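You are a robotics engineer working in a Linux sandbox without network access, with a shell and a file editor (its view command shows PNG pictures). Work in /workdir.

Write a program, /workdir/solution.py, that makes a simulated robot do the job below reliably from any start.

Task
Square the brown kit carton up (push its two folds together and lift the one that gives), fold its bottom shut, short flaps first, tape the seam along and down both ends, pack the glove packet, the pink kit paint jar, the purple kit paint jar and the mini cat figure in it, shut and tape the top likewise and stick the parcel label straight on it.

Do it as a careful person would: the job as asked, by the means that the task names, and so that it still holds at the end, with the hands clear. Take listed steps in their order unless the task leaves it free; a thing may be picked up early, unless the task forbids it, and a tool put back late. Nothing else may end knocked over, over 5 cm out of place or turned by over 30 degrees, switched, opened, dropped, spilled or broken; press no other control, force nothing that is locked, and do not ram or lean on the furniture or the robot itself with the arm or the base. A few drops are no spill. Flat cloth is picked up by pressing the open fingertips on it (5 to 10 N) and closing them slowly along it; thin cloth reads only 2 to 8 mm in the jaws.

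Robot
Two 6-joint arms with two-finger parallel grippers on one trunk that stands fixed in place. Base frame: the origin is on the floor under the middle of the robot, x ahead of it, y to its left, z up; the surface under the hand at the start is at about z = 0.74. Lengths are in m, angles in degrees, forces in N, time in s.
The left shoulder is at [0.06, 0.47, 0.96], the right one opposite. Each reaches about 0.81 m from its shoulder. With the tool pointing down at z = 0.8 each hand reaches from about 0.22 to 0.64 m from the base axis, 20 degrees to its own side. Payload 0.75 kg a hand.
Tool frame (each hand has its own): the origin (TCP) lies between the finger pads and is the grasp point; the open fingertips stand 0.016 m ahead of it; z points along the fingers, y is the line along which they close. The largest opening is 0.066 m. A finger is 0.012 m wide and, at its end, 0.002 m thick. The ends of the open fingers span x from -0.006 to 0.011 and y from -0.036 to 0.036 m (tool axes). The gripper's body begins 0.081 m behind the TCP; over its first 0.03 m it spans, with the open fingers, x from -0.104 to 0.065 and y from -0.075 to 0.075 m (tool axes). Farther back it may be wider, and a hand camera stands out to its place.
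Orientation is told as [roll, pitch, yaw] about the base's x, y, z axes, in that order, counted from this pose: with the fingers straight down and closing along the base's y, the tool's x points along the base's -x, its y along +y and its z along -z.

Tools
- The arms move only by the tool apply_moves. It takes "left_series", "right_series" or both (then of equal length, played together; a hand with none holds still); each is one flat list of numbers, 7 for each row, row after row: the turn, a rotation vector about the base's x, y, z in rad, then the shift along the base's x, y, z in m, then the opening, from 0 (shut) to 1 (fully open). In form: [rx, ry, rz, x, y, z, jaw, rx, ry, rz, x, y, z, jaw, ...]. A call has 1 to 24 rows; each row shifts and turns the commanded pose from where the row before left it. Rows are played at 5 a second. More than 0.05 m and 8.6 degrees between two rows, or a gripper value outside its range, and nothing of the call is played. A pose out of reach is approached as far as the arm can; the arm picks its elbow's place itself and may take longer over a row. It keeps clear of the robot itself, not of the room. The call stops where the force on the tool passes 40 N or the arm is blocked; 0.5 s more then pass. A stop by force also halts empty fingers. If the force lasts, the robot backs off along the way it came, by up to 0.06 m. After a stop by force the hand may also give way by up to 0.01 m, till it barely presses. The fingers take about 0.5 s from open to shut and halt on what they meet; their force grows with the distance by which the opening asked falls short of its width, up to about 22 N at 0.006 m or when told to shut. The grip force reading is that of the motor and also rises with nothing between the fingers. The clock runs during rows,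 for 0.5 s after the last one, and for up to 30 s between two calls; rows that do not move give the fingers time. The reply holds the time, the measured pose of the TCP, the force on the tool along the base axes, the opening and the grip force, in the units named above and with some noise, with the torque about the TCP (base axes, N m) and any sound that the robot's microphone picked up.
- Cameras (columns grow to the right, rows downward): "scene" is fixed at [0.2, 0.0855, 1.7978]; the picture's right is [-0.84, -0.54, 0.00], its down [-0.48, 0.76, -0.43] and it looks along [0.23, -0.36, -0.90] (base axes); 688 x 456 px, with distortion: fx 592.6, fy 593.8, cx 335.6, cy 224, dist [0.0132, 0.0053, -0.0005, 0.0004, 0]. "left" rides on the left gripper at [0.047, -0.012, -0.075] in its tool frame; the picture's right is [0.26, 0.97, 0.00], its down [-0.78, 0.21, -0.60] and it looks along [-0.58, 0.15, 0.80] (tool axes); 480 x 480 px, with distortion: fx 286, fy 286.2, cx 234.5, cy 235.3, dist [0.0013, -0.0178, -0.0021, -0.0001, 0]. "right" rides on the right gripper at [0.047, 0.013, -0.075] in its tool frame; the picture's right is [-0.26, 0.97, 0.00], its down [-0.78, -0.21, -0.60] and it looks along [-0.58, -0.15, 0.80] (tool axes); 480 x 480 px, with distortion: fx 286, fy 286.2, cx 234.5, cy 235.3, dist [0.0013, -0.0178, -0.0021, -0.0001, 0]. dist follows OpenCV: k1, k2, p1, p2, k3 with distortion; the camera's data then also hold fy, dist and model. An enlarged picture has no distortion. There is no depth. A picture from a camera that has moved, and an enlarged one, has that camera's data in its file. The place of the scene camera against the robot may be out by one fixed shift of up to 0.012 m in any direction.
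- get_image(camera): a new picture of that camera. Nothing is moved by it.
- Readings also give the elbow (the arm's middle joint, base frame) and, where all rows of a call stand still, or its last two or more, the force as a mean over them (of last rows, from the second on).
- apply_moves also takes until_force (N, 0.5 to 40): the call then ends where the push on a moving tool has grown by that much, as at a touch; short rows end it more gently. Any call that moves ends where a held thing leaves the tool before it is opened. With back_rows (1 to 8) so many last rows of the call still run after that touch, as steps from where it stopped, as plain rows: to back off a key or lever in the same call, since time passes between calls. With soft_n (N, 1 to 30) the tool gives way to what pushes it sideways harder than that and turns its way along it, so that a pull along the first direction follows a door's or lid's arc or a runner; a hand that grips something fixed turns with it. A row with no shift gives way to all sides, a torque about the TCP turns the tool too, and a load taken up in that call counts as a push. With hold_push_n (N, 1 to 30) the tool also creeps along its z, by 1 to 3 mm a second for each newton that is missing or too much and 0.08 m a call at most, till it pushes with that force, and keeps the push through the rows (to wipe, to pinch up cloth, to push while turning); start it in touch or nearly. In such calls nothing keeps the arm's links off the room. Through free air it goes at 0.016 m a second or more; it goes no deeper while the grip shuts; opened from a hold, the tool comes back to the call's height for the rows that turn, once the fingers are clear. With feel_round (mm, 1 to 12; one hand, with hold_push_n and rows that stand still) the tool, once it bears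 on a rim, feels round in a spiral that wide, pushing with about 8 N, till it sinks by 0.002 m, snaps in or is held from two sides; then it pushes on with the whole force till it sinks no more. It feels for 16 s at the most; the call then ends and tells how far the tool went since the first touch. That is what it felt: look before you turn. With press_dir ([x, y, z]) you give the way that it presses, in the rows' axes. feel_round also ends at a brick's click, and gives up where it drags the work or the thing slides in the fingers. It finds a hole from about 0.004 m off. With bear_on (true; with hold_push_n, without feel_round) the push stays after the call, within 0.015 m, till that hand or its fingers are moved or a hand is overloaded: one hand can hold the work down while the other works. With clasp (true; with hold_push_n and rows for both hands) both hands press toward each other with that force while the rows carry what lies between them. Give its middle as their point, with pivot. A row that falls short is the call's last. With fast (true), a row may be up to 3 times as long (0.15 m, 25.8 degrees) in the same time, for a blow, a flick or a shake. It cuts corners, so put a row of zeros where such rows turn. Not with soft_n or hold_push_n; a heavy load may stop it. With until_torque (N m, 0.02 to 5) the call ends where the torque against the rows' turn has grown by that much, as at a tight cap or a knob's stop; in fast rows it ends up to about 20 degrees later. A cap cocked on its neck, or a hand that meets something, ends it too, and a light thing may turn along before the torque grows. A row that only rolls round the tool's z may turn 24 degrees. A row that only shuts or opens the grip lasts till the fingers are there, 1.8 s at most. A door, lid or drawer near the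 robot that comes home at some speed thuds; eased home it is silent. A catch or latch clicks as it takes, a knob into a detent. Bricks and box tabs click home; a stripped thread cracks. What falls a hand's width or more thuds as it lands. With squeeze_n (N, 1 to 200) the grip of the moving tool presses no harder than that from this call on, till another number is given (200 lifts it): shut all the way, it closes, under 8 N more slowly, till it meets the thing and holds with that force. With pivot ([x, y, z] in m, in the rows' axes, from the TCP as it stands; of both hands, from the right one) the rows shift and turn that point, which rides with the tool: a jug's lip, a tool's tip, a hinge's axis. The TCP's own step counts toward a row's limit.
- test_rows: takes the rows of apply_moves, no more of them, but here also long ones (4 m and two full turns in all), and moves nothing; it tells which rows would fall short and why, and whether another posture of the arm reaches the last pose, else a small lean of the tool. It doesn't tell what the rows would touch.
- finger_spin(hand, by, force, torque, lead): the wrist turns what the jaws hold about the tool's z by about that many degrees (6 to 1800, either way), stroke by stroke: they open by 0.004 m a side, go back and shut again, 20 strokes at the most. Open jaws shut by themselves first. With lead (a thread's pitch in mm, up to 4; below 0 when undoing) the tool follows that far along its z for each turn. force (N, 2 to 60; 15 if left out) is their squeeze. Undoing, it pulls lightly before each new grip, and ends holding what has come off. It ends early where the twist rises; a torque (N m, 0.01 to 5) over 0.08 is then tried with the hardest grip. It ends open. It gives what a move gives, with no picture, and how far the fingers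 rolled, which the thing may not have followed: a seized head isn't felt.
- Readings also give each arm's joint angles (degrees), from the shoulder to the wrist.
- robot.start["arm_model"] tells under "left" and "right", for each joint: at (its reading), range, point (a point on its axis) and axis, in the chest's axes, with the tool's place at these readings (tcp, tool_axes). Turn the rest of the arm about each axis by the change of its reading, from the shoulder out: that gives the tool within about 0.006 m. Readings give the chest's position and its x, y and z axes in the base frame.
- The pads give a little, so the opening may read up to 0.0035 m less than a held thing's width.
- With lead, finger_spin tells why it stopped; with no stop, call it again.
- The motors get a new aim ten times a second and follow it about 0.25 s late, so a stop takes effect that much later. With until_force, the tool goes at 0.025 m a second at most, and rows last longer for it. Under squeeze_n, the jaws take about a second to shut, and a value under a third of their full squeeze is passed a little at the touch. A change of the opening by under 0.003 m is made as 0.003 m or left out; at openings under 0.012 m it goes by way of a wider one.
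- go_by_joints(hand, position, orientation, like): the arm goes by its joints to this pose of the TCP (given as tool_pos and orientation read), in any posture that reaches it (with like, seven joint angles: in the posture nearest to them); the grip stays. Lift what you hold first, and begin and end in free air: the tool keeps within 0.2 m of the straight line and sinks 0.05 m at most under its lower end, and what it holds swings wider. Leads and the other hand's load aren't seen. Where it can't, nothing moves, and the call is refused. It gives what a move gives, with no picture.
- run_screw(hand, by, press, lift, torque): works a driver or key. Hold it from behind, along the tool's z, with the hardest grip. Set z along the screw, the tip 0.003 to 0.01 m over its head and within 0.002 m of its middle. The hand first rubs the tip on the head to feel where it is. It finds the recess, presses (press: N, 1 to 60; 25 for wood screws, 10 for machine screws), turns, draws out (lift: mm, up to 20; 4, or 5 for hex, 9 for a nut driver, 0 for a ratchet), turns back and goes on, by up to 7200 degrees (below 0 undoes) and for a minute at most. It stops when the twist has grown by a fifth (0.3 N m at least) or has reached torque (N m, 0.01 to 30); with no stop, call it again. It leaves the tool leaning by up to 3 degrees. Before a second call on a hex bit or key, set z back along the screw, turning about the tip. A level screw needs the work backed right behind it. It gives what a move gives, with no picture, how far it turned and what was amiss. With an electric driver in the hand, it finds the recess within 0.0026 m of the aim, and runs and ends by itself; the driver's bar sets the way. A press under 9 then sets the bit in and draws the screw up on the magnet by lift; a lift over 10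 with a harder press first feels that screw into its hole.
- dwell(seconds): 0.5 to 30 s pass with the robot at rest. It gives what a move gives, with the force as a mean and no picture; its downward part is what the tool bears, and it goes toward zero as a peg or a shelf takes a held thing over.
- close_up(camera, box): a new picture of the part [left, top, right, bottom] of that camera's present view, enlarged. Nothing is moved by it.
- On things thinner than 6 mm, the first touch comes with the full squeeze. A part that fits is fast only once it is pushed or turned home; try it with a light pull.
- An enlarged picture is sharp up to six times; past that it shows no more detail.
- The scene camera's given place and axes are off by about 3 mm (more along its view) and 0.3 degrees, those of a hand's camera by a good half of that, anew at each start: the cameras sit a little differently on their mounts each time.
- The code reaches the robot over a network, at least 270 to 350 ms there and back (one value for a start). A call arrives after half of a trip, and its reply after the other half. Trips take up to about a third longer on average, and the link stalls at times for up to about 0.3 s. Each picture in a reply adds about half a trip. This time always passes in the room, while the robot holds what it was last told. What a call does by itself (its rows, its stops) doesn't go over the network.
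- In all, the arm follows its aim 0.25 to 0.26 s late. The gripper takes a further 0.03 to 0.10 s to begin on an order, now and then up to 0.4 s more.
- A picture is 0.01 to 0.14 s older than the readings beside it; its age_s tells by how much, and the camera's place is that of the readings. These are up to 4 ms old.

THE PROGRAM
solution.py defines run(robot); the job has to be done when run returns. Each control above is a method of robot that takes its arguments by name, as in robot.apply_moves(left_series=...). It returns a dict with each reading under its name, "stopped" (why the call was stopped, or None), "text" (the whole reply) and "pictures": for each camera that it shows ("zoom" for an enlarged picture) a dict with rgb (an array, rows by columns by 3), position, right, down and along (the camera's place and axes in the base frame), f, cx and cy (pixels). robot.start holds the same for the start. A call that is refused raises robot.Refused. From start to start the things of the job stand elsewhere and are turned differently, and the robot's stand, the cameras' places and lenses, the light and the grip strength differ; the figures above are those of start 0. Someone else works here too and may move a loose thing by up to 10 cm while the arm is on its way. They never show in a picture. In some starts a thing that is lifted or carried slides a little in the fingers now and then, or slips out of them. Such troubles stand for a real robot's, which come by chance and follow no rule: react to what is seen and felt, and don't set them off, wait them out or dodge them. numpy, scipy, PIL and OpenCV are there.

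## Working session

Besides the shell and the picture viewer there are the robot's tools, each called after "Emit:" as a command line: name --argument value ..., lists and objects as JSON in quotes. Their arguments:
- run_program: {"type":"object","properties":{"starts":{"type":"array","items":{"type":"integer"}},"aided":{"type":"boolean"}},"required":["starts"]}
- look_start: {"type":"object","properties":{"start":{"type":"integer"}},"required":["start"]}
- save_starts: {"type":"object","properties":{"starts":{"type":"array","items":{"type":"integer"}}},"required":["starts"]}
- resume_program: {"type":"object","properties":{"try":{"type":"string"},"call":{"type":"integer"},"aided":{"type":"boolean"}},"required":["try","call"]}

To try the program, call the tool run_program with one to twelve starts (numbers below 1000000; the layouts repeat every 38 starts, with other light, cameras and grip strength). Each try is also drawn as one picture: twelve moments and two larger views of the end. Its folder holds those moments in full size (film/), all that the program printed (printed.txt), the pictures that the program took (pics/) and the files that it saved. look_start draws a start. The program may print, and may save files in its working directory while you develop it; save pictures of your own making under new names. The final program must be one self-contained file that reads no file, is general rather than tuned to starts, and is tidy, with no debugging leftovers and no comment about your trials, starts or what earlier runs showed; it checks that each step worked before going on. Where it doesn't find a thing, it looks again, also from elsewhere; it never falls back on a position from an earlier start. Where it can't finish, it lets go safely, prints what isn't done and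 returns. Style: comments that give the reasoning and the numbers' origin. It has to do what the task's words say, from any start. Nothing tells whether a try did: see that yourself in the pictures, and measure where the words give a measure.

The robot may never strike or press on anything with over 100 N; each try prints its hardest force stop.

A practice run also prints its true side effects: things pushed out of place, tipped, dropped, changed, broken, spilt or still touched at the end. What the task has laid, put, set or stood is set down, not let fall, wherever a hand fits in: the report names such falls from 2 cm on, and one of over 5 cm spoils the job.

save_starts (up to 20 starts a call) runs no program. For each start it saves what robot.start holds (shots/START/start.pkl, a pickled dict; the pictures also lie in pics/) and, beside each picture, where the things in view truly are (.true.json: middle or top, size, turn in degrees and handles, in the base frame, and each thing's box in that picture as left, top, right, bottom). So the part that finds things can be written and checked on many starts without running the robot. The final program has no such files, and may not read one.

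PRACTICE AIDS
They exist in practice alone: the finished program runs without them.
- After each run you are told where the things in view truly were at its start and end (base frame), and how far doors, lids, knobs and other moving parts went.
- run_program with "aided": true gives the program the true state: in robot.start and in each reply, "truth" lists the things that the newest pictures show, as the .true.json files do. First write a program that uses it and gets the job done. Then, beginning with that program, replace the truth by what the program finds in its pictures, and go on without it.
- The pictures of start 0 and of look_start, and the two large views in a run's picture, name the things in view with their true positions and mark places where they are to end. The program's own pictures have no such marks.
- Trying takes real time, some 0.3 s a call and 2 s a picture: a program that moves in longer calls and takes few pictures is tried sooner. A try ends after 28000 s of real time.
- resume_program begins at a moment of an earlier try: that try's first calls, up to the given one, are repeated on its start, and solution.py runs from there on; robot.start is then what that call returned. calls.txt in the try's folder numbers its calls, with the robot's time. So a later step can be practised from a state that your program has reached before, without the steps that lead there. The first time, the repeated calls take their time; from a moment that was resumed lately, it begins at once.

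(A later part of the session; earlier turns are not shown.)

```bash
cd /workdir && cat src/c_vision.py src/d_carton.py
```

```text
# ---------------------------------------------------------------- cameras


def nudge(p, about=np.zeros(3)):
    """A small correction: a shift p[:3] in mm and a turn p[3:] in degrees about a point."""
    R = spin(p[3:])
    return pose(p[:3] / 1000 + about - R @ about, R)


def camera_pose(picture):
    axes = np.column_stack([picture[name] for name in ('right', 'down', 'along')])
    return pose(picture['position'], Rotation.from_matrix(axes).as_matrix())


class View:
    """A picture freed of distortion, with the camera's pose as the robot gave it."""

    def __init__(self, picture):
        f = picture['f']
        self.K = np.array([[f, 0, picture['cx']], [0, picture.get('fy', f), picture['cy']], [0, 0, 1]])
        rgb = np.asarray(picture['rgb'], np.float32)
        if picture.get('dist') is not None:
            rgb = cv2.undistort(rgb, self.K, np.array(picture['dist'], float))
        self.rgb = rgb
        self.given = self.T = camera_pose(picture)
        self.side = self.q = None  # the hand that carries the camera, and its arm's joint angles
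        self.free = np.ones(rgb.shape[:2], np.float32)  # 0 where the robot hides the room
        self.colours = self.light = self.scale = None
        self.tints = {}

    def pixels(self, points, T=None):
        local = at(inv(self.T if T is None else T), points)
        return (local[..., :2] / np.maximum(local[..., 2:], 0.005)) * np.diag(self.K)[:2] + self.K[:2, 2]

    def rays(self, pixels):
        xy = (np.asarray(pixels, float) - self.K[:2, 2]) / np.diag(self.K)[:2]
        return np.concatenate([xy, np.ones(xy.shape[:-1] + (1,))], -1) @ self.T[:3, :3].T

    def on_level(self, pixels, z):
        rays = self.rays(pixels)
        return self.T[:3, 3] + rays * ((z - self.T[2, 3]) / rays[..., 2:])

    def hide(self, points, margin=6):
        """Marks the convex hull of these points as hidden."""
        hull = cv2.convexHull(np.clip(self.pixels(points), -3000, 3000).astype(np.int32))
        cv2.fillConvexPoly(self.free, hull, 0)
        cv2.polylines(self.free, [hull], True, 0, 2 * margin)

    def hide_balls(self, points, radius):
        depths = at(inv(self.T), points)[:, 2]
        for pixel, depth in zip(np.clip(self.pixels(points), -3000, 3000).astype(int).tolist(), depths):
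            if depth > radius + 0.01:
                cv2.circle(self.free, pixel, int(self.K[0, 0] * radius / depth) + 1, 0, -1)

    def look_up(self, image, points):
        """The image's values at these points, and how well each is seen, from 0 to 1."""
        pixels = self.pixels(points)
        return sample(image, pixels), sample(self.free, pixels)

    def balance(self):
        """Gives the colours as logarithms, relative to the grey table: brightness, red against
        green and blue against green. That takes out each camera's exposure and colour cast."""
        logs = np.log(cv2.GaussianBlur(self.rgb, (0, 0), 0.7) + 6) @ np.float32([[1 / 3, 1, 0], [1 / 3, -1, -1], [1 / 3, 0, 1]])
        values, seen = self.look_up(logs, grid(TABLE)[24:-24:2, :-48:2])
        values = values[seen > 0.99] if (seen > 0.99).sum() > 50 else logs.reshape(-1, 3)
        grey = values[(np.abs(values[:, 1] - 0.02) < 0.16) & (np.abs(values[:, 2] + 0.06) < 0.16) & (values[:, 0] > 3.9)]
        self.colours = logs - np.median(grey if len(grey) > 20 else values, 0)
        self.light = self.colours[..., 0].copy()
        self.scale = self.K[0, 0] / max(self.T[2, 3] - TABLE, 0.15) / 1.2  # pixels to a metre, roughly


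def grid(z):
    """Points 4 mm apart on a level over the table, as far as the hands reach."""
    x, y = np.meshgrid(np.arange(0.152, 0.82, 0.004), np.arange(-0.84, 0.58, 0.004), indexing='ij')
    return np.stack([x, y, np.full_like(x, z)], -1)


def sample(image, pixels):
    """The image's values at pixels given as a table; 0 beyond its border."""
    pixels = np.asarray(pixels, np.float32)
    return cv2.remap(image, pixels[..., 0], pixels[..., 1], cv2.INTER_LINEAR)


def finger_points(width):
    """The corners of each finger in the tool's frame: a thin triangle, 12 mm wide at its end."""
    return [np.array([[x, sign * (width / 2 + y), z] for z, xs, ys in ((0.016, (-0.006, 0.008), (0, 0.003)),
                                                                       (-0.06, (-0.024, 0.024), (0, 0.022)))
                      for x in xs for y in ys]) for sign in (-1, 1)]


def edge_points(edges, step=0.008):
    """Points along edges (from, to), each with a second point that gives the edge's direction."""
    rows = []
    for a, b in edges:
        a, b = np.asarray(a, float), np.asarray(b, float)
        count = max(2, int(norm(b - a) / step))
        rows += [(p, p + 0.002 * unit(b - a)) for p in a + np.outer((np.arange(count) + 0.5) / count, b - a)]
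    return np.array(rows)


def find_steps(view, image, points, reach, least):
    """Looks across each edge, within reach pixels, for where the image falls most steeply.

    Seen from the camera, an edge runs with its bright side on the left. Gives which points had
    such a step, the pixels where it lies and the edges' normals in the picture."""
    here, ahead = view.pixels(points[:, 0]), view.pixels(points[:, 1])
    along = (ahead - here) / np.maximum(np.linalg.norm(ahead - here, axis=1, keepdims=True), 1e-9)
    normal = np.column_stack([-along[:, 1], along[:, 0]])
    offsets = np.arange(-reach - 2, reach + 2.1, 0.5)
    line = here[:, None] + offsets[None, :, None] * normal[:, None]
    profile = np.mean([sample(image, line + k * along[:, None]) for k in (-1.5, 0, 1.5)], 0)
    profile = ndimage.gaussian_filter1d(profile, 1.5, axis=1)
    free = ndimage.minimum_filter1d(sample(view.free, line), 9, axis=1)[:, 3:-3] > 0.99
    fall = np.where(free, profile[:, :-6] - profile[:, 6:], 0)
    best = np.argmax(fall[:, 1:-1] * (1 - 0.3 * (offsets[4:-4] / reach) ** 2), axis=1) + 1
    a, b, c = (fall[np.arange(len(best)), best + k] for k in (-1, 0, 1))
    found = (b > least) & (b >= a) & (b >= c) & (a > 0) & (c > 0) & free[:, free.shape[1] // 2]
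    offset = offsets[3:-3][best] + 0.25 * (a - c) / np.minimum(a - 2 * b + c, -1e-9)
    return found, here + offset[:, None] * normal, normal


# Hue (the angle of blue against red, both taken against green), its tolerance, and the
# strength from which it counts in full; measured on the things themselves.
HUES = {'brown': (-55, 22, 0.27), 'pink': (28, 14, 0.35), 'purple': (61, 14, 0.35), 'blue': (145, 22, 0.45),
        'red': (-3, 12, 0.6), 'orange': (-56, 18, 0.75)}


def tint(view, name):
    """How much each pixel is of that colour, from 0 to 1."""
    if name not in view.tints:
        light, red, blue = np.moveaxis(view.colours, -1, 0)
        strength = np.hypot(red, blue)
        if name in ('light', 'white'):
            image = np.clip(0.6 + light if name == 'light' else light / 0.25, 0, 1) * np.clip(2 - strength / 0.2, 0, 1)
        elif name == 'relief':  # grey with shading, as opposed to the even table
            slope = np.hypot(*np.gradient(cv2.GaussianBlur(light, (0, 0), view.scale / 2000))) * view.scale / 1000
            image = cv2.GaussianBlur(np.clip(slope / 0.03 - 0.3, 0, 1) * (strength < 0.16) * view.free, (0, 0), view.scale / 200)
        else:
            hue, tolerance, full = HUES[name]
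            off = wrap(np.degrees(np.arctan2(blue, red)) - hue) / tolerance
            image = np.clip((strength / full - 0.2) / 0.8, 0, 1) * np.exp(-off ** 4) * np.clip((light + 1.6) / 0.5, 0, 1)
        view.tints[name] = image.astype(np.float32)
    return view.tints[name]


# A pattern is a list of level patches: (colour, weight, points in the thing's frame).


def rectangle(x0, x1, y0, y1, z, step=0.003):
    xs, ys = (a + (b - a) * (np.arange(n) + 0.5) / n
              for a, b, n in ((a, b, int((b - a) / step) + 1) for a, b in ((x0, x1), (y0, y1))))
    return np.array([(x, y, z) for x in xs for y in ys])


def border(x0, x1, y0, y1, z, width, step=0.003):
    """A band round a rectangle, or within its edge if the width is negative."""
    grow, shrink = max(width, 0), max(-width, 0)
    a0, a1, b0, b1 = x0 - grow, x1 + grow, y0 - grow, y1 + grow
    x0, x1, y0, y1 = x0 + shrink, x1 - shrink, y0 + shrink, y1 - shrink
    return np.vstack([rectangle(*part, z, step) for part in
                      ((a0, x0, b0, b1), (x1, a1, b0, b1), (x0, x1, b0, y0), (x0, x1, y1, b1))])


def ring(inner, outer, z, step=0.0015):
    points = rectangle(-outer, outer, -outer, outer, z, step)
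    radius = np.hypot(points[:, 0], points[:, 1])
    return points[(radius >= inner) & (radius < outer)]


def likeness(views, pattern, T):
    """How well the pictures show the pattern at T, up to about 1, and what share of it they see."""
    total, least = 0, 1
    for colour, weight, points in pattern:
        looks = np.array([view.look_up(tint(view, colour), at(T, points)[None]) for view in views])[:, :, 0]
        seen = looks[:, 1].sum(0)
        total += weight * (looks[:, 0] * looks[:, 1]).sum() / (seen.sum() + 0.02 * len(points))
        least = min(least, np.minimum(seen, 1).mean())
    return total, least


def climb(score, steps, rounds=5):
    """The best offsets near 0 for a score, by trying steps that are halved in each round."""
    p, best = np.zeros(len(steps)), score(np.zeros(len(steps)))
    for step in np.outer(0.5 ** np.arange(rounds), steps):
        for _ in range(8):
            before = best
            for change in np.vstack([np.diag(step), -np.diag(step)]):
                trial = score(p + change)
                if trial > best:
                    p, best = p + change, trial
            if best == before:
                break
    return p


def slid(T, p):
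    """T moved on the table by p[:2] and turned about its own upright axis by p[2]."""
    return pose(T[:3, 3] + vec(p[0], p[1], 0), rot(Z, p[2]) @ T[:3, :3])


def refine(score, T, turn, rounds=5):
    return slid(T, climb(lambda p: score(slid(T, p)), (0.004, 0.004, turn), rounds))


def plan(views, colour, z):
    """That colour's share at each point of the grid, over all the views that see the point."""
    points = grid(z)
    looks = np.array([view.look_up(tint(view, colour), points) for view in views])
    return ((looks[:, 0] * looks[:, 1]).sum(0) / (looks[:, 1].sum(0) + 0.3)).astype(np.float32)


def search(views, pattern, height, yaws, allowed):
    """The pose, among the allowed points of the grid, at which the pattern shows best. Paint
    splashes and prints fall apart here, since the views agree only at a patch's true height."""
    plans = [plan(views, colour, height + points[0, 2]) for colour, _, points in pattern]
    best = -np.inf, None
    for yaw in yaws:
        score = 0
        for shares, (_, weight, points) in zip(plans, pattern):
            cells = np.round((points @ rot(Z, yaw).T)[:, :2] / 0.004).astype(int)
            half = np.abs(cells).max()
            kernel = np.zeros((2 * half + 1,) * 2, np.float32)
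            np.add.at(kernel, tuple((cells + half).T), weight / len(points))
            score = score + cv2.filter2D(shares, -1, kernel, borderType=cv2.BORDER_CONSTANT)
        score = np.where(allowed, score, -9)
        if score.max() > best[0]:
            best = score.max(), pose(grid(height).reshape(-1, 3)[score.argmax()], rot(Z, yaw))
    return best[1]


def draw_figure(balls, points, sight):
    """A white figure made of ellipsoids (middle, half axes), as seen along lines through these
    points: its brightness against the table under light from above, and where it is."""
    local, way = (points[..., None, :] - balls[:, 0]) / balls[:, 1], sight / balls[:, 1]
    a, b, c = (way ** 2).sum(1), (local * way).sum(-1), (local ** 2).sum(-1) - 1
    root = b * b - a * c
    near = np.where(root > 0, (np.sqrt(np.abs(root)) - b) / a, -9)
    first = near.argmax(-1)
    hit = points + near.max(-1)[..., None] * sight
    normal = (hit - balls[first, 0]) / balls[first, 1] ** 2
    foot = (balls[:, 0, 2] - balls[:, 1, 2]).min()
    ground = points + sight * ((foot - points[..., 2:]) / sight[2])
    shadow = np.exp(-(ground[..., :2] ** 2).sum(-1) / 0.025 ** 2)
    inside = near.max(-1) > -9
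    light = 0.2 * normal[..., 2] / np.linalg.norm(normal, axis=-1) + 6 * hit[..., 2] - 0.2  # fitted to close-ups
    return np.where(inside, light, -0.6 * shadow).astype(np.float32), inside


def detail(image):
    return cv2.GaussianBlur(image, (0, 0), 0.7) - cv2.GaussianBlur(image, (0, 0), 2.5)


def match_figure(views, balls, middle, yaws, span=0.016):
    """The pose near that middle at which a drawing of the figure correlates best with the views."""
    step, half = 0.00125, 40
    reach = half + int(span / step)
    x, y = np.mgrid[-reach:reach + 1, -reach:reach + 1] * step
    level = np.stack([x, y, 0 * x], -1)
    core = level[reach - half:reach + half + 1, reach - half:reach + half + 1]
    scores, total = np.zeros((len(yaws), *np.subtract(x.shape, 2 * half))), 0.15
    for view in views:
        sight = view.T[:3, 3] - middle
        light, free = view.look_up(view.light, middle + level)
        if unit(sight)[2] < 0.6 or free[reach - 24:reach + 25, reach - 24:reach + 25].mean() < 0.8:
            continue
        weight = min(view.K[0, 0] / norm(sight) / 1000, 1.5) ** 2
        total += weight
        light = detail(light)
        for k, yaw in enumerate(yaws):
            drawing, inside = draw_figure(balls, core @ rot(Z, yaw), unit(sight) @ rot(Z, yaw))
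            drawing = detail(drawing)
            mask = cv2.dilate(inside.astype(np.float32), np.ones((3, 3)), iterations=4)
            add = lambda image, kernel: cv2.matchTemplate(image * free, kernel * mask, cv2.TM_CCORR)
            floor = 0.0003 * mask.sum()  # the pictures' grain
            scores[k] += weight * add(light, drawing) / np.sqrt((add(light ** 2, 1) + floor) * (add(1, drawing ** 2) + floor))
    k, i, j = np.unravel_index(scores.argmax(), scores.shape)
    return scores.max() / total, pose(middle + level[i + half, j + half], rot(Z, yaws[k]))


# ---------------------------------------------------------------- the carton
# Sizes between the creases, which lie on the inner faces of the board.

LENGTH, WIDTH, HEIGHT, FLAP, BOARD = 0.22, 0.15, 0.102, 0.076, 0.0035
SIDES = {'near': (X, LENGTH, WIDTH), 'far': (-X, LENGTH, WIDTH), 'left': (-Y, WIDTH, LENGTH), 'right': (Y, WIDTH, LENGTH)}

# The rim's height when the carton stands on its unfolded top flaps, and on its shut bottom.
UPSIDE_DOWN, UPRIGHT = TABLE + 0.177, TABLE + HEIGHT + BOARD

# The flat carton's frame lies on the table in the middle of the fold that gives way last, with x
# toward the other fold and y toward the top flaps. Its outline was fitted to close-ups.
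FLAT_LENGTH, FLAT_HALF, FLAT_TOP = LENGTH + WIDTH, 0.1265, 0.0122
FLAT = [('brown', 0.5, rectangle(0.02, FLAT_LENGTH - 0.02, -0.105, 0.105, 0.01, 0.02)),
        ('brown', 0.5, border(0.002, FLAT_LENGTH - 0.002, -0.125, 0.125, 0.01, -0.012, 0.006)),
        ('brown', -0.6, border(0.002, FLAT_LENGTH - 0.002, -0.125, 0.125, 0.01, 0.012, 0.006))]


def flat_edges():
    """The edges of the four uppermost flaps; those on the short wall slope up to the slot."""
    edges = []
    for sign in (-1, 1):
        for x0, x1, half, z0, z1 in ((0.0033, WIDTH - 0.0033, 0.123, 0.007, FLAT_TOP),
                                     (WIDTH + 0.0033, FLAT_LENGTH - 0.0033, FLAT_HALF, FLAT_TOP, FLAT_TOP)):
            corners = [vec(x, sign * y, z) for x, y, z in ((x1, 0.057, z1), (x1, half, z1), (x0, half, z0), (x0, 0.057, z0))]
            corners = corners[::sign]
            edges += zip(corners, corners[1:])
    return edge_points(edges)


class Tube:
    """The carton as it lies in the flat one's frame, with its short walls raised by an angle."""

    names = 'under', 'upper', 'lifted', 'following'

    def __init__(self, frame, angle=2.0):
        self.frame, self.angle = frame, angle

    def on_wall(self, angle, radius, along):
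        """A point on the outside of the short wall that is lifted."""
        return at(self.frame, vec(LENGTH, along, BOARD) + rot(Y, -angle) @ vec(radius, 0, -BOARD))

    def as_box(self):
        """The same carton with its bottom flaps, which point toward -y, taken as the upper ones."""
        middle = vec(LENGTH / 2, FLAP - FLAT_HALF, BOARD) + rot(Y, -self.angle)[:, 0] * WIDTH / 2
        return Box(self.frame @ pose(middle, np.column_stack([-X, -Z, -Y])), 90 - self.angle)

    def parts(self, without=()):
        """The walls, each with its flaps, as boxes."""
        raised, foot = rot(Y, -self.angle), BOARD * Z
        walls = ((foot, np.eye(3), LENGTH, -1), (foot + WIDTH * raised[:, 0], np.eye(3), LENGTH, 1),
                 (foot + LENGTH * X, raised, WIDTH, -1), (foot, raised, WIDTH, 1))
        return [(self.frame @ pose(start + R @ vec(span / 2, 0, out * BOARD / 2), R), (span, 2 * FLAT_HALF, BOARD))
                for name, (start, R, span, out) in zip(self.names, walls) if name not in without]


class Box:
    """The carton as it stands. Its frame lies in the middle between the creases of the long
    upper flaps; x runs along the seam, from the far end to the near one, and z is up."""

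    def __init__(self, frame, skew=0.0):
        self.frame, self.skew = frame, skew  # skew: by how much the short walls are turned off square
        self.flaps = dict.fromkeys(SIDES, 0.0)  # 0 is upright, 90 is shut

    def hinge(self, name, angle):
        """A flap's frame: x along its crease, y out of its outer face, z to its free edge."""
        out, span, _ = SIDES[name]
        slanted = rot(Z, -self.skew) @ out
        # The short flaps are creased one board lower, so that the long ones lie on them.
        middle, out = (out * span / 2 - Z * BOARD, slanted) if span == LENGTH else (slanted * span / 2, out)
        along = np.cross(out, Z)
        return self.frame @ pose(middle, rot(along, angle) @ np.column_stack([along, out, Z]))

    def on_flap(self, name, angle, radius, along=0.0, off=0.0):
        return at(self.hinge(name, angle), (along, BOARD + off, radius))

    def parts(self, without=()):
        """The walls and flaps as boxes, for the check of room."""
        boxes = []
        for name, (_, _, breadth) in SIDES.items():
            crease = self.hinge(name, 0)
            height = crease[2, 3] - TABLE
            boxes.append((crease @ pose((0, BOARD / 2, -height / 2)), (breadth, BOARD, height)))
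            if name not in without:
                middle = pose((0, BOARD / 2, FLAP / 2))
                boxes.append((self.hinge(name, self.flaps[name]) @ middle, (breadth - 2 * BOARD, BOARD, FLAP)))
        return boxes
```

```bash
cd /workdir && cat src/e_eyes.py src/g_fold.py src/h_pack.py
```

```text
# ---------------------------------------------------------------- finding things

PACKET, PINK, PURPLE, CAT = 'glove packet', 'pink jar', 'purple jar', 'cat figure'
FEEDER, GUN, LEAFLET = 'label feeder', 'tape gun', 'leaflet'
SIZES = {PACKET: (0.09, 0.048, 0.026), PINK: (0.048, 0.048, 0.05), PURPLE: (0.048, 0.048, 0.05), CAT: (0.048, 0.031, 0.077),
         FEEDER: (0.12, 0.145, 0.077), GUN: (0.31, 0.13, 0.06), LEAFLET: (0.1, 0.43, 0.29)}
# Where these boxes lie in their things' frames, if not at the origin. The leaflet leans back.
MIDDLES = {FEEDER: pose((0, 0.014, -0.0375)), GUN: pose((-0.035, -0.009, 0)), LEAFLET: pose((0.087, 0, 0.125), rot(Y, 15))}
JAR = [(1, ring(0, 0.0158, 0.025)), (-0.8, ring(0.0162, 0.022, 0.025))]
# For each thing: the height of its frame, the turns to try, and its pattern, measured in close-ups.
# The feeder's frame is that of the label, which juts out toward -y. The gun's is its roll's,
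# and the leaflet's is in the middle of its foot.
LOOKS = {
    PINK: (0.025, [0], [('pink', *patch) for patch in JAR]),
    PURPLE: (0.025, [0], [('purple', *patch) for patch in JAR]),
    PACKET: (0.013, range(0, 360, 10), [('blue', 0.8, border(-0.045, 0.045, 0, 0.024, 0.013, -0.004, 0.002)),
                                        ('blue', -0.6, border(-0.045, 0.045, -0.024, 0, 0.013, -0.004, 0.002)),
                                        ('light', 0.5, border(-0.045, 0.045, -0.024, 0, 0.013, -0.004, 0.002)),
                                        ('light', -0.5, border(-0.045, 0.045, -0.024, 0, 0.013, 0.004, 0.002))]),
    FEEDER: (0.075, range(0, 360, 6), [('light', 1, border(-0.038, 0.038, -0.057, 0.057, 0, -0.005, 0.0025)),
                                       ('light', -0.7, border(-0.038, 0.038, -0.057, 0.057, 0, 0.005, 0.0025)),
                                       ('light', -0.3, rectangle(-0.055, 0.055, 0.06, 0.08, 0, 0.005))]),
    GUN: (0.029, range(0, 360, 5), [('red', 0.4, ring(0.026, 0.037, 0.025, 0.003)), ('orange', 0.3, ring(0.039, 0.05, 0.025, 0.003)),
                                    ('red', 0.4, rectangle(-0.185, -0.07, -0.034, -0.015, 0)),
                                    ('red', -0.2, rectangle(-0.185, -0.07, -0.054, -0.036, 0)),
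                                    ('red', -0.2, rectangle(-0.185, -0.07, -0.013, 0.005, 0))]),
    LEAFLET: (0, range(-20, 21, 2), [('white', 1, rectangle(0.002, 0.014, -0.21, 0.21, 0.003, 0.006)),
                                     ('white', -1, rectangle(-0.014, -0.002, -0.21, 0.21, 0, 0.006))])}
# The cat is as grey as the table and shows only by its shape, here in mm: head, body, muzzle,
# ears, arms and legs.
CAT_PARTS = np.array([[(0, 1.5, 19), (17.5, 14.7, 12.5)], [(0, 2.5, -9), (13.5, 12.5, 18.5)], [(0, -11, 14), (6, 5, 5)]]
                     + [[(sign * x, 1.5, z), half] for sign in (-1, 1) for x, z, half in (
                         (12.5, 34, (6, 3, 9)), (18.5, -10.5, (6, 5, 10)), (8, -27, (5, 9, 11.5)))]) / 1000
# The scores from which a match is believed, about midway between true and false ones.
SURE = {PINK: 0.5, PURPLE: 0.5, PACKET: 0.33, FEEDER: 0.4, GUN: 0.33, CAT: 0.28, LEAFLET: 0.2}
# Each hand looks from these places (x, y, height) at these spots on the table, with its wrist
# rolled by so much. They differ in all the joints, so that each joint's error shows.
SURVEY = {'left': [((0.27, 0.27, 1.10), (0.42, 0.28), 0), ((0.36, 0.27, 1.09), (0.54, 0.14), 60),
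                   ((0.45, 0.17, 1.04), (0.47, -0.12), 60), ((0.42, 0.07, 1.08), (0.52, -0.12), 120),
                   ((0.30, 0.03, 1.02), (0.42, -0.22), -120), ((0.26, 0.12, 1.08), (0.42, -0.04), 0)],
          'right': [((0.30, -0.52, 1.09), (0.47, -0.60), 0), ((0.44, -0.46, 1.06), (0.46, -0.62), 120),
                    ((0.47, -0.42, 1.05), (0.45, -0.20), 60), ((0.42, -0.14, 1.07), (0.52, 0.0), -120),
                    ((0.29, -0.12, 1.05), (0.45, -0.25), 120), ((0.27, -0.33, 1.10), (0.44, -0.22), 0)]}


def box_points(size):
    x, y, z = np.asarray(size) / 2
    return solid((-z, -x, x, -y, y), (z, -x, x, -y, y), 0.012)


def standing(x, y, z, yaw):
    return pose((x, y, z), rot(Z, yaw))


class Eyes(Body):
    def __init__(self, robot):
        super().__init__(robot)
        self.box = None
        self.places = {}  # the frames of the loose things on the table
        self.confirmed = self.front = self.left_edge = None
        self.overhead = View(robot.start['pictures']['scene'])
        self.overhead_fix = np.eye(4)
        self.mounts = {side: inv(arm.read_pose) @ camera_pose(robot.start['pictures'][side])
                       for side, arm in self.arms.items()}
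        self.mount_fix = dict.fromkeys(HANDS, np.eye(4))

    def around(self, without=()):
        boxes = [(frame @ MIDDLES.get(name, np.eye(4)), SIZES[name]) for name, frame in self.places.items() if name not in without]
        return boxes + (self.box.parts(without) if self.box else [])

    def aim_camera(self, side, eye, target, roll):
        """The tool's pose for a look at the target, which is kept above the fingers in the picture."""
        along = unit(np.subtract(target, eye))
        outward = unit((np.asarray(eye) - SHOULDER[side]) * vec(1, 1, 0))
        right = unit(np.cross(rot(along, roll) @ (outward + Z), along))
        axes = rot(right, -16) @ np.column_stack([right, np.cross(along, right), along])
        return pose(eye, axes) @ inv(self.mounts[side])

    def view(self, picture, side=None):
        """A picture with its camera's corrected pose, and with the robot masked out."""
        view = View(picture)
        if side:
            q = ik(side, view.given @ inv(self.mounts[side]))
            view.side, view.q = side, self.arms[side].q if q is None else q
        self.place_camera(view)
        for arm in self.arms.values():
            if arm.side == side:
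                for finger in finger_points(arm.width):
                    view.hide(at(arm.true_pose(view.q), finger), 8)
            else:
                view.hide_balls(at(arm.tcp, hand_points(arm.side, arm.width)[::3]), 0.016)
                view.hide_balls(np.vstack([link_points(arm.side, arm.q + arm.zero), SHOULDER[arm.side] - 0.06 * Z]), 0.055)
        view.balance()
        return view

    def place_camera(self, view):
        side = view.side
        view.T = (self.arms[side].true_pose(view.q) @ self.mounts[side] @ self.mount_fix[side] if side
                  else self.overhead_fix @ view.given)

    def look(self, camera):
        return self.view(self.call('get_image', camera=camera)['pictures'][camera], camera if camera in HANDS else None)

    def look_down(self, middle, radius):
        """An enlarged part of the scene camera's picture."""
        half = self.overhead.K[0, 0] * radius / norm(middle - self.overhead.T[:3, 3]) * vec(1.3, 1)
        corners = np.clip(self.overhead.pixels(middle) + [-half, half], 0, np.subtract(self.overhead.free.shape[::-1], 1))
        return self.view(self.call('close_up', camera='scene', box=corners.astype(int).ravel().tolist())['pictures']['zoom'])

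    def go_home(self, *sides):
        for side in sides:
            self.travel(side, HOME[side], self.around())

    def look_round(self, side, stations):
        """Views from those of these stations that the hand has room for."""
        views = []
        for eye, target, roll in stations:
            T = self.aim_camera(side, eye, (*target, TABLE), roll)
            if self.rate(side, [[T]], self.around(), OPENING)[0] > 0.012:
                self.travel(side, T, self.around(), OPENING)
                views.append(self.look(side))
        self.go_home(side)
        return views

    def look_everywhere(self):
        views = [self.look('scene'), self.look_down(vec(0.45, -0.23, TABLE), 0.25), self.look_down(vec(0.45, 0.17, 0.77), 0.22)]
        return views + [view for side in HANDS for view in self.look_round(side, SURVEY[side])]

    def find_edges(self, views):
        """The table's front and left edges: where the plan of it gets darker along its whole length."""
        light, points = plan(views, 'light', TABLE), grid(TABLE)
        xs, ys = points[:, 0, 0], points[0, :, 1]
        rise = np.median((np.roll(light, -1, 0) - np.roll(light, 1, 0))[:, (ys > -0.7) & (ys < 0.3)], 1)
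        fall = np.median((np.roll(light, 1, 1) - np.roll(light, -1, 1))[(xs > 0.35) & (xs < 0.7)], 0)
        self.front = xs[np.argmax(rise * (xs > 0.16) * (xs < 0.33))]
        self.left_edge = ys[np.argmax(fall * (ys > 0.3) * (ys < 0.56))]

    def match(self, name, views, near=vec(0.45, 0, 0), radius=1.0, decoys=()):
        """The score and the frame of a thing's best match within that distance from a point."""
        points = grid(TABLE + 0.03)
        away = lambda point: np.linalg.norm((points - point)[..., :2], axis=-1)
        x, y = points[..., 0], points[..., 1]
        allowed = (away(near) < radius) & (x > self.front + 0.02) & (y < self.left_edge - 0.015)
        allowed &= x > 0.58 if name == LEAFLET else x < 0.7
        for decoy in decoys:
            allowed &= away(decoy) > 0.03
        if name != CAT:
            height, yaws, pattern = LOOKS[name]
            score = lambda T: likeness(views, pattern, T)[0]
            frame = refine(score, search(views, pattern, TABLE + height, yaws, allowed), 3 * (len(yaws) > 1))
            return score(frame), frame
        # Drawing the cat is slow, so it is only tried where something grey stands up from the table.
        for T, size in self.around([CAT]):
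            allowed &= (np.abs(at(inv(T), points)) - np.divide(size, 2))[..., :2].max(-1) > 0.008
        relief = (np.prod([plan(views, 'relief', TABLE + z) for z in (0.03, 0.045, 0.06)], 0) ** (1 / 3) + 1e-6) * allowed
        peaks = np.argwhere((relief == ndimage.maximum_filter(relief, 9)) & allowed)
        spots = [(points[i, j], relief[i, j] / relief.max()) for i, j in peaks] if radius > 0.03 else [(near, 1)]
        matches = [(0, pose(near))]
        for spot, share in sorted(spots, key=lambda spot: -spot[1])[:4]:
            score, frame = match_figure(views, CAT_PARTS, vec(*spot[:2], TABLE + SIZES[CAT][2] / 2), range(0, 360, 15), 0.02)
            matches.append((score * (1 + share) / 2, frame))
        return max(matches, key=lambda match: match[0])

    def survey(self):
        """Finds everything, and with it the errors of the arms and cameras."""
        for side in HANDS + HANDS:  # one hand may be in the other's way at first
            if norm(self.arms[side].goal[:3, 3] - HOME[side][:3, 3]) > 0.001:
                self.jump(side, ik(side, HOME[side]))
        for _ in range(3):
            views = self.look_everywhere()
            # Only the scene camera is well placed as yet, so its wide picture counts four times.
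            flat = search(views[:1] * 3 + views, FLAT, TABLE, range(-150, -29, 5), grid(0)[..., 0] < 0.66)
            if self.calibrate(views[1:], flat):
                break
        else:
            raise Trouble('the flat carton is not to be seen')
        self.place_camera(views[0])
        self.find_edges(views)
        for name in (LEAFLET, FEEDER, GUN, PINK, PURPLE, PACKET, CAT):
            score, self.places[name] = self.match(name, views)
            if score < SURE[name]:
                self.find_again(name)

    def look_closer(self, name, near):
        side = min(HANDS, key=lambda side: norm(near - SHOULDER[side]))
        back = unit((SHOULDER[side] - near) * vec(1, 1, 0))
        far = max(0.07, norm(near - SHOULDER[side]) - 0.58)
        eyes = [(near + out * rot(Z, aside) @ back, aside) for out in (far, far + 0.09) for aside in (-45, 45)]
        views = [self.look_down(near, 0.15)] + self.look_round(side, [((*eye[:2], 1.05), near[:2], roll) for eye, roll in eyes])
        return self.match(name, views, near, 0.14)

    def find_again(self, name):
        """Looks for a thing from several sides near its last place, and then all over the table."""
        self.go_home(*HANDS)
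        matches, views = [self.look_closer(name, self.places[name][:3, 3])], []
        while matches[-1][0] < SURE[name] and len(matches) < 4:
            views = views or self.look_everywhere()
            guess = self.match(name, views, decoys=[frame[:3, 3] for _, frame in matches])[1]
            matches.append(self.look_closer(name, guess[:3, 3]))
        score, self.places[name] = max(matches, key=lambda match: match[0])
        if score < 0.6 * SURE[name]:
            raise Trouble(f'the {name} is not to be seen')

    def check_place(self, side, name):
        """Looks at a thing from just over it. Gives the move from its supposed place to its true
        one, or None if the hand had to go and look for it."""
        old = self.places[name]
        score, frame = self.match(name, [self.look(side)], old[:3, 3], 0.02)
        if score >= SURE[name]:
            self.places[name] = slid(old, (*(frame - old)[:2, 3], wrap(heading(frame[:3, 0]) - heading(old[:3, 0]), 180)))
        elif old is not self.confirmed:
            self.find_again(name)
            if norm((self.places[name] - old)[:2, 3]) < 0.01:  # it is there, but shows badly from above
                self.confirmed = self.places[name]
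            return None
        return self.places[name] @ inv(old)

    def calibrate(self, views, first):
        """Fits the errors of the arms and cameras, so that all views agree on the flat carton's
        edges. The spreads are those that the robot's description gives, in degrees and mm."""
        arm_spread = [0.7, 0.4, 0.4, 2.5, 1.5, 2.5] + [3] * 3 + [0.15] * 3 + [1.5] * 3 + [0.2] * 3
        spread = vec(30, 30, 10, *[8] * 3, *[0.3] * 3, *arm_spread * 2)
        edges, self.box = flat_edges(), Tube(first)

        def adopt(p):
            self.box.frame = slid(first, p[:3] * (0.001, 0.001, 1))
            self.overhead_fix = nudge(p[3:9], self.overhead.given[:3, 3])
            for (side, arm), (zero, base, mount) in zip(self.arms.items(), p[9:].reshape(2, 3, 6)):
                arm.zero, arm.base, self.mount_fix[side] = zero, nudge(base, SHOULDER[side]), nudge(mount)
            for view in views:
                self.place_camera(view)

        def misses(p):
            adopt(p)
            points = at(self.box.frame, edges[:, 0])
            return [((view.pixels(points[found]) - pixels[found]) * normals[found]).sum(1)
                    for view, (found, pixels, normals) in zip(views, steps)]

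        def costs(p):
            # Edges that were mistaken for others weigh little; neighbours share their errors.
            miss, scale = np.concatenate(misses(p)), reach / 5
            return np.r_[np.sign(miss) * scale * np.sqrt(np.log1p((miss / scale) ** 2)) / 2, p / spread]

        p = np.zeros(len(spread))
        images = [tint(view, 'brown') * np.exp(np.minimum(view.colours[..., 0], 0)) for view in views]
        for reach in (40, 25, 12, 5, 3):
            adopt(p)
            steps = [find_steps(view, image, at(self.box.frame, edges), reach, 0.15) for view, image in zip(views, images)]
            p = least_squares(costs, p, x_scale=spread, max_nfev=6).x
        good = [(view.side, (np.abs(miss) < 1).sum()) for view, miss in zip(views, misses(p))]
        return all(sum(count for other, count in good if other == side) > 100 for side in HANDS)


# ---------------------------------------------------------------- folding
# A crease springs back by up to 58 degrees. A short flap therefore stays shut only if it has
# been pressed far into the carton; the long ones can't be, and are held until they are taped.

LONG = {'left': 'left', 'right': 'right'}  # which hand takes which flap
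SHORT = {'left': 'near', 'right': 'far'}


class Folder(Eyes):
    def pinch(self, side, name, later=(), beside=None):
        """Takes a flap from above, in a way that allows the carton these later poses."""
        hinge = self.box.hinge(name, self.box.flaps[name])

        def path(lean, tilt, sign):
            T = hinge @ fingers((0, BOARD / 2, 0.044), -Z + tan(lean) * X - tan(tilt) * Y, sign * Y)
            return [shifted(T, 0.05 * hinge[:3, 2]), T] + [K @ inv(self.box.frame) @ T for K in later]

        options = product((0, 12, -12, 24, -24, 34, -34, 44, -44), (0, 12), (1, -1))
        above, T = path(*self.best(side, path, options, self.around([name]), 0.04, beside))[:2]
        self.travel(side, above, self.around(), 0.04)
        self.settle(side)
        self.move({side: T}, speed=0.08)
        self.grip(side, 0, rest=2, squeeze_n=200)

    def let_go(self, *sides):
        self.play({}, jaws=dict.fromkeys(sides, 0.04), rest=1)
        self.move({side: shifted(self.arms[side].goal, 0.06 * Z) for side in sides})

    def drag(self, sides, stations):
        """Slides the carton through these poses by the flaps that are pinched."""
        frames = [self.box.frame] + list(stations)
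        frames = [between(A, B, k / 4) for A, B in zip(frames, frames[1:]) for k in range(1, 5)]
        holds = {side: inv(self.box.frame) @ self.arms[side].goal for side in sides}
        self.move({side: [K @ hold for K in frames] for side, hold in holds.items()}, speed=0.07, turn=25)
        self.box.frame = frames[-1]

    def shift_box(self, stations):
        """With a short flap in either hand the carton follows exactly, also when it is full."""
        for side, name in SHORT.items():
            self.pinch(side, name, stations)
        self.drag(HANDS, stations)
        self.let_go(*HANDS)
        self.find_box()

    def bend(self, flaps, angles, radius, leans, along=0 * X, inside=False):
        """Turns flaps through these angles with shut fingers and holds them till the creases set.

        A fingertip doesn't slide on the board, so it follows the arc of one point of the flap.
        leans gives how far the finger leans outward at the first and at the last angle."""
        axes, paths, starts = self.box.frame[:3, :3], {}, {}
        for side, name in flaps.items():
            out = SIDES[name][0]

            def poses(more, aside, turn, some=angles[::3] + angles[-1:]):
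                path = []
                for angle in some:
                    share = np.clip((angle - angles[0]) / (angles[-1] - angles[0]) * 1.4 - 0.4, 0, 1)
                    lean = leans[0] + more + share * (leans[1] - leans[0] - more)
                    tip = self.box.on_flap(name, angle, radius, np.cross(out, Z) @ along, -BOARD * inside)
                    down = Z + out * tan(lean) + np.cross(out, Z) * tan(aside)
                    path.append(fingers(tip, -axes @ down, axes @ rot(Z, turn) @ X))
                return path

            def clear(*way):
                # Where the flap hangs outward, the finger comes from beside its free edge.
                hang = 0 if inside else (FLAP - radius) * sin(max(-angles[0], 0)) * 1.6
                return shifted(poses(*way, angles[:1])[0], axes @ out * (-0.025 if inside else 0.03 + hang))

            options = product((0, 10), (0, 15, -15, 30, -30, 40, -40), range(0, 360, 45))
            way = self.best(side, lambda *way: [clear(*way)] + poses(*way), options,
                            self.around(flaps.values()), beside=paths.get('left'))
            paths[side], starts[side] = poses(*way, angles), clear(*way)
        for side in flaps:
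            self.travel(side, starts[side], self.around(), 0)
        self.settle(*flaps)
        self.trace(paths)
        self.call('dwell', seconds=8)
        rest = np.sign(angles[-1]) * (abs(angles[-1]) - 17) / 1.445  # measured on these creases
        back = [k for k in range(len(angles) - 1) if abs(angles[k] - angles[-1]) < 80][::-2]
        self.move({side: [path[k] for k in back] + [shifted(path[back[-1]], 0.07 * Z)]
                   for side, path in paths.items()}, speed=0.08)
        self.box.flaps.update(dict.fromkeys(flaps.values(), rest))

    def fold_short(self, flaps, along=0 * X, last=157):
        # The finger leans outward to clear the upright flap's edge, and ends upright inside.
        self.bend(flaps, (0, 15, 30, 42, 54, 64, 72, 80, 88, 100, 115, 130, 142, last), 0.046, (15, -8), along)

    def pin(self, spots, leans, turns, without, beside=None):
        """Presses the carton on the table with the left fingertip at one of these spots."""
        def place(spot, lean, aside, turn, rise):
            return self.box.frame @ fingers(spot + rise * Z, -(Z - Y * tan(lean) + X * tan(aside)), rot(Z, turn) @ X)

        options = product(spots, leans, (0, 20, 35), turns)
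        way = self.best('left', lambda *way: [place(*way, 0.03), place(*way, 0.012)], options, self.around(without), 0, beside)
        self.travel('left', place(*way, 0.03), self.around(), 0)
        self.settle('left')
        self.move({'left': place(*way, -0.018)}, speed=0.05)

    def fold_long(self):
        """Both hands push against each other, so the carton stays where it is."""
        first = min(self.box.flaps['left'], self.box.flaps['right'], 0)
        self.bend(LONG, tuple(np.linspace(first, 90, int((90 - first) / 14) + 2)), 0.055, (25 - first / 3, 30), 0.03 * X)

    def splay(self):
        """The hand is wider than the carton, so the long flaps have to hang outward."""
        self.bend(LONG, (0, -20, -40, -60, -80, -98), 0.06, (15, 20), inside=True)


# ---------------------------------------------------------------- packing
# The short flaps sweep through both ends of the carton when they are pressed in. Only the flat
# packet may lie there; the jars and the cat stand in a row across the middle. The packet goes
# in tilted by 15 degrees, which keeps the hand's rail off the short flap above it.

FLOOR = -HEIGHT - 0.0005  # in the middle; the short flaps raise it by a board at the ends
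PLACES = {
    PACKET: [pose((0.046 * end, y, FLOOR + BOARD + 0.0195), rot(Y, -15 * end) @ rot(Z, 90))
             for end in (-1, 1) for y in (0.012, -0.012)],
    PINK: [pose((0, 0.047, FLOOR + 0.025), rot(Z, yaw)) for yaw in (90, 70, 110)],
    PURPLE: [pose((0, -0.047, FLOOR + 0.025), rot(Z, yaw)) for yaw in (90, 70, 110)],
    CAT: [pose((0, 0, FLOOR + 0.0385))]}
# How far over its middle each is held, and the squeeze in N; the packet is of thin card.
HOLDS = {PACKET: (0.013, 7), PINK: (0.019, 14), PURPLE: (0.019, 14), CAT: (0.0275, 10)}
PARKED = 0.17  # the work on the carton stays to the right of this y


class Packer(Folder):
    def plan_carry(self, side, name, goals, exact):
        """The tool's poses at both ends and the goal, for the best way to bring a thing to one of
        these goals; None if there is none. Only the packet has to be gripped in one direction."""
        frame, size, boxes = self.places[name], SIZES[name], self.around([name])
        yaws = (0, 180) if name == PACKET or name == CAT and exact else range(0, 360, 20)
        picks = [frame @ pose(R=rot(Z, yaw)) for yaw in yaws]
        puts = [goal @ pose(R=rot(Z, yaw)) for goal in goals for yaw in ((0, 180) if exact else range(0, 360, 30))]
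        plans = []
        for lean in (0, 8, -8, 16, -16, 24, -24) + (34, -34, 44, -44) * (not exact):
            hold = tool((HOLDS[name][0] + 1e-4 * abs(lean)) * Z, rot(Y, lean) @ -Z, Y)
            rate = lambda frames, rise, width: self.rate(side, [[shifted(K @ hold, rise * Z), K @ hold] for K in frames], boxes, width)
            room, pick = rate(picks, 0.07, OPENING if len(yaws) > 2 else min(size[1] + 0.018, OPENING))
            if room > 0.003:
                room_there, put = rate(puts, 0.1, size[1] + 0.008)
                if room_there > 0.003:
                    goal = puts[put] @ inv(picks[pick]) @ frame
                    plans.append((min(room, room_there, 0.0095) - 1e-4 * abs(lean), picks[pick] @ hold, puts[put] @ hold, goal))
                    if min(room, room_there) >= 0.0095:
                        break
        return max(plans, key=lambda plan: plan[0])[1:] if plans else None

    def descend(self, side, T, speed=0.08):
        """Goes straight to T from a settled pose, and tells whether nothing was in the way."""
        free = self.move({side: T}, speed=speed) and norm(self.arms[side].lag) < 0.009
        if free:
            self.settle(side, tries=2)
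        return free

    def pick(self, side, name, T):
        """Takes a thing with the tool at T, as corrected by a last look, and tells whether it has it."""
        arm, size = self.arms[side], SIZES[name]
        self.travel(side, shifted(T, 0.07 * Z), self.around(), OPENING if size[1] > 0.04 else 0.056)
        self.settle(side)
        correction = self.check_place(side, name)
        if correction is None:
            return False
        T = correction @ T
        self.move({side: shifted(T, 0.045 * Z)})
        self.settle(side)
        if self.descend(side, T):
            self.grip(side, 0, rest=3, squeeze_n=HOLDS[name][1])
            if abs(arm.width - size[1]) < 0.011 and self.shift(side, 0.07 * Z) and arm.width > 0.02:
                arm.load = at(inv(T) @ self.places.pop(name), box_points(size))
                return True
        self.release(side, OPENING)
        return False

    def release(self, side, width):
        """The fingers open wide only when they are over the neighbours, before the hand goes up."""
        arm = self.arms[side]
        arm.load = np.zeros((0, 3))
        self.grip(side, min(arm.width + 0.011, width), rest=2)
        self.shift(side, 0.007 * Z)
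        self.grip(side, width)
        self.shift(side, 0.11 * Z if arm.goal[2, 3] < 0.83 else 0.03 * Z)

    def carry(self, side, name, plan):
        """Tries to bring a thing to its goal, and tells whether it was set down there."""
        arm, (pick, put, goal) = self.arms[side], plan
        if not self.pick(side, name, pick):
            return False
        held = self.travel(side, shifted(put, (0.115 if self.boxed(goal) else 0.06) * Z), self.around())
        if held:
            self.settle(side)
            held = self.descend(side, shifted(put, 0.01 * Z))
            held = held and self.move({side: shifted(put, -0.001 * Z)}, speed=0.03)
        held = held and arm.width > 0.02
        self.places[name] = standing(*(goal if held else arm.tcp)[:2, 3], TABLE + SIZES[name][2] / 2,
                                     heading(goal[:3, 0]) * (name in (PACKET, CAT)))
        self.release(side, min(max(arm.width, 0.03) + 0.02, OPENING))
        if not held:
            self.find_again(name)
        return held

    def boxed(self, frame):
        return isinstance(self.box, Box) and (np.abs(at(inv(self.box.frame), frame[:3, 3]))[:2] < (LENGTH / 2, WIDTH / 2)).all()

    def free_spots(self, name, xs, ys):
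        """The first few of these spots that lie on the table and leave a finger's room round the thing."""
        others, reach = self.around([name]), max(SIZES[name][:2]) / 2
        return [pose((x, y, TABLE + SIZES[name][2] / 2)) for y in ys for x in xs
                if min(x - self.front, self.left_edge - y) > reach + 0.014
                and gap(vec(x, y, TABLE + 0.005)[None], others) > reach + 0.028][:5]

    def clear_table(self):
        """Parks the things to pack on the left. What only the right hand reaches goes by way of the middle."""
        xs = np.arange(0.28, 0.61, 0.012)
        areas = {'left': (xs, np.arange(0.45, PARKED + 0.005, -0.012)), 'right': (xs[:9:2], np.arange(0.04, -0.09, -0.02))}
        for _ in range(16):
            names = sorted((name for name in HOLDS if self.places[name][1, 3] < PARKED), key=lambda name: -self.places[name][1, 3])
            plans = ((side, name, self.plan_carry(side, name, self.free_spots(name, *areas[side]), False))
                     for side in HANDS for name in (names if side == 'left' else names[::-1]))
            side, name, plan = next((choice for choice in plans if choice[2]), (None,) * 3)
            if not names:
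                return
            if plan is None:
                break
            self.carry(side, name, plan)
            if side == 'right' or self.places[name][1, 3] < PARKED:
                self.go_home(side)
        raise Trouble('the table cannot be cleared for the carton')

    def pack(self):
        for name, places in PLACES.items():
            for _ in range(5):
                plan = self.plan_carry('left', name, [self.box.frame @ place for place in places], True)
                if plan is None:
                    raise Trouble(f'the {name} cannot be put in')
                self.carry('left', name, plan)
                if self.boxed(self.places[name]):
                    break
            else:
                raise Trouble(f'the {name} does not stay in the fingers')
            del self.places[name]
```

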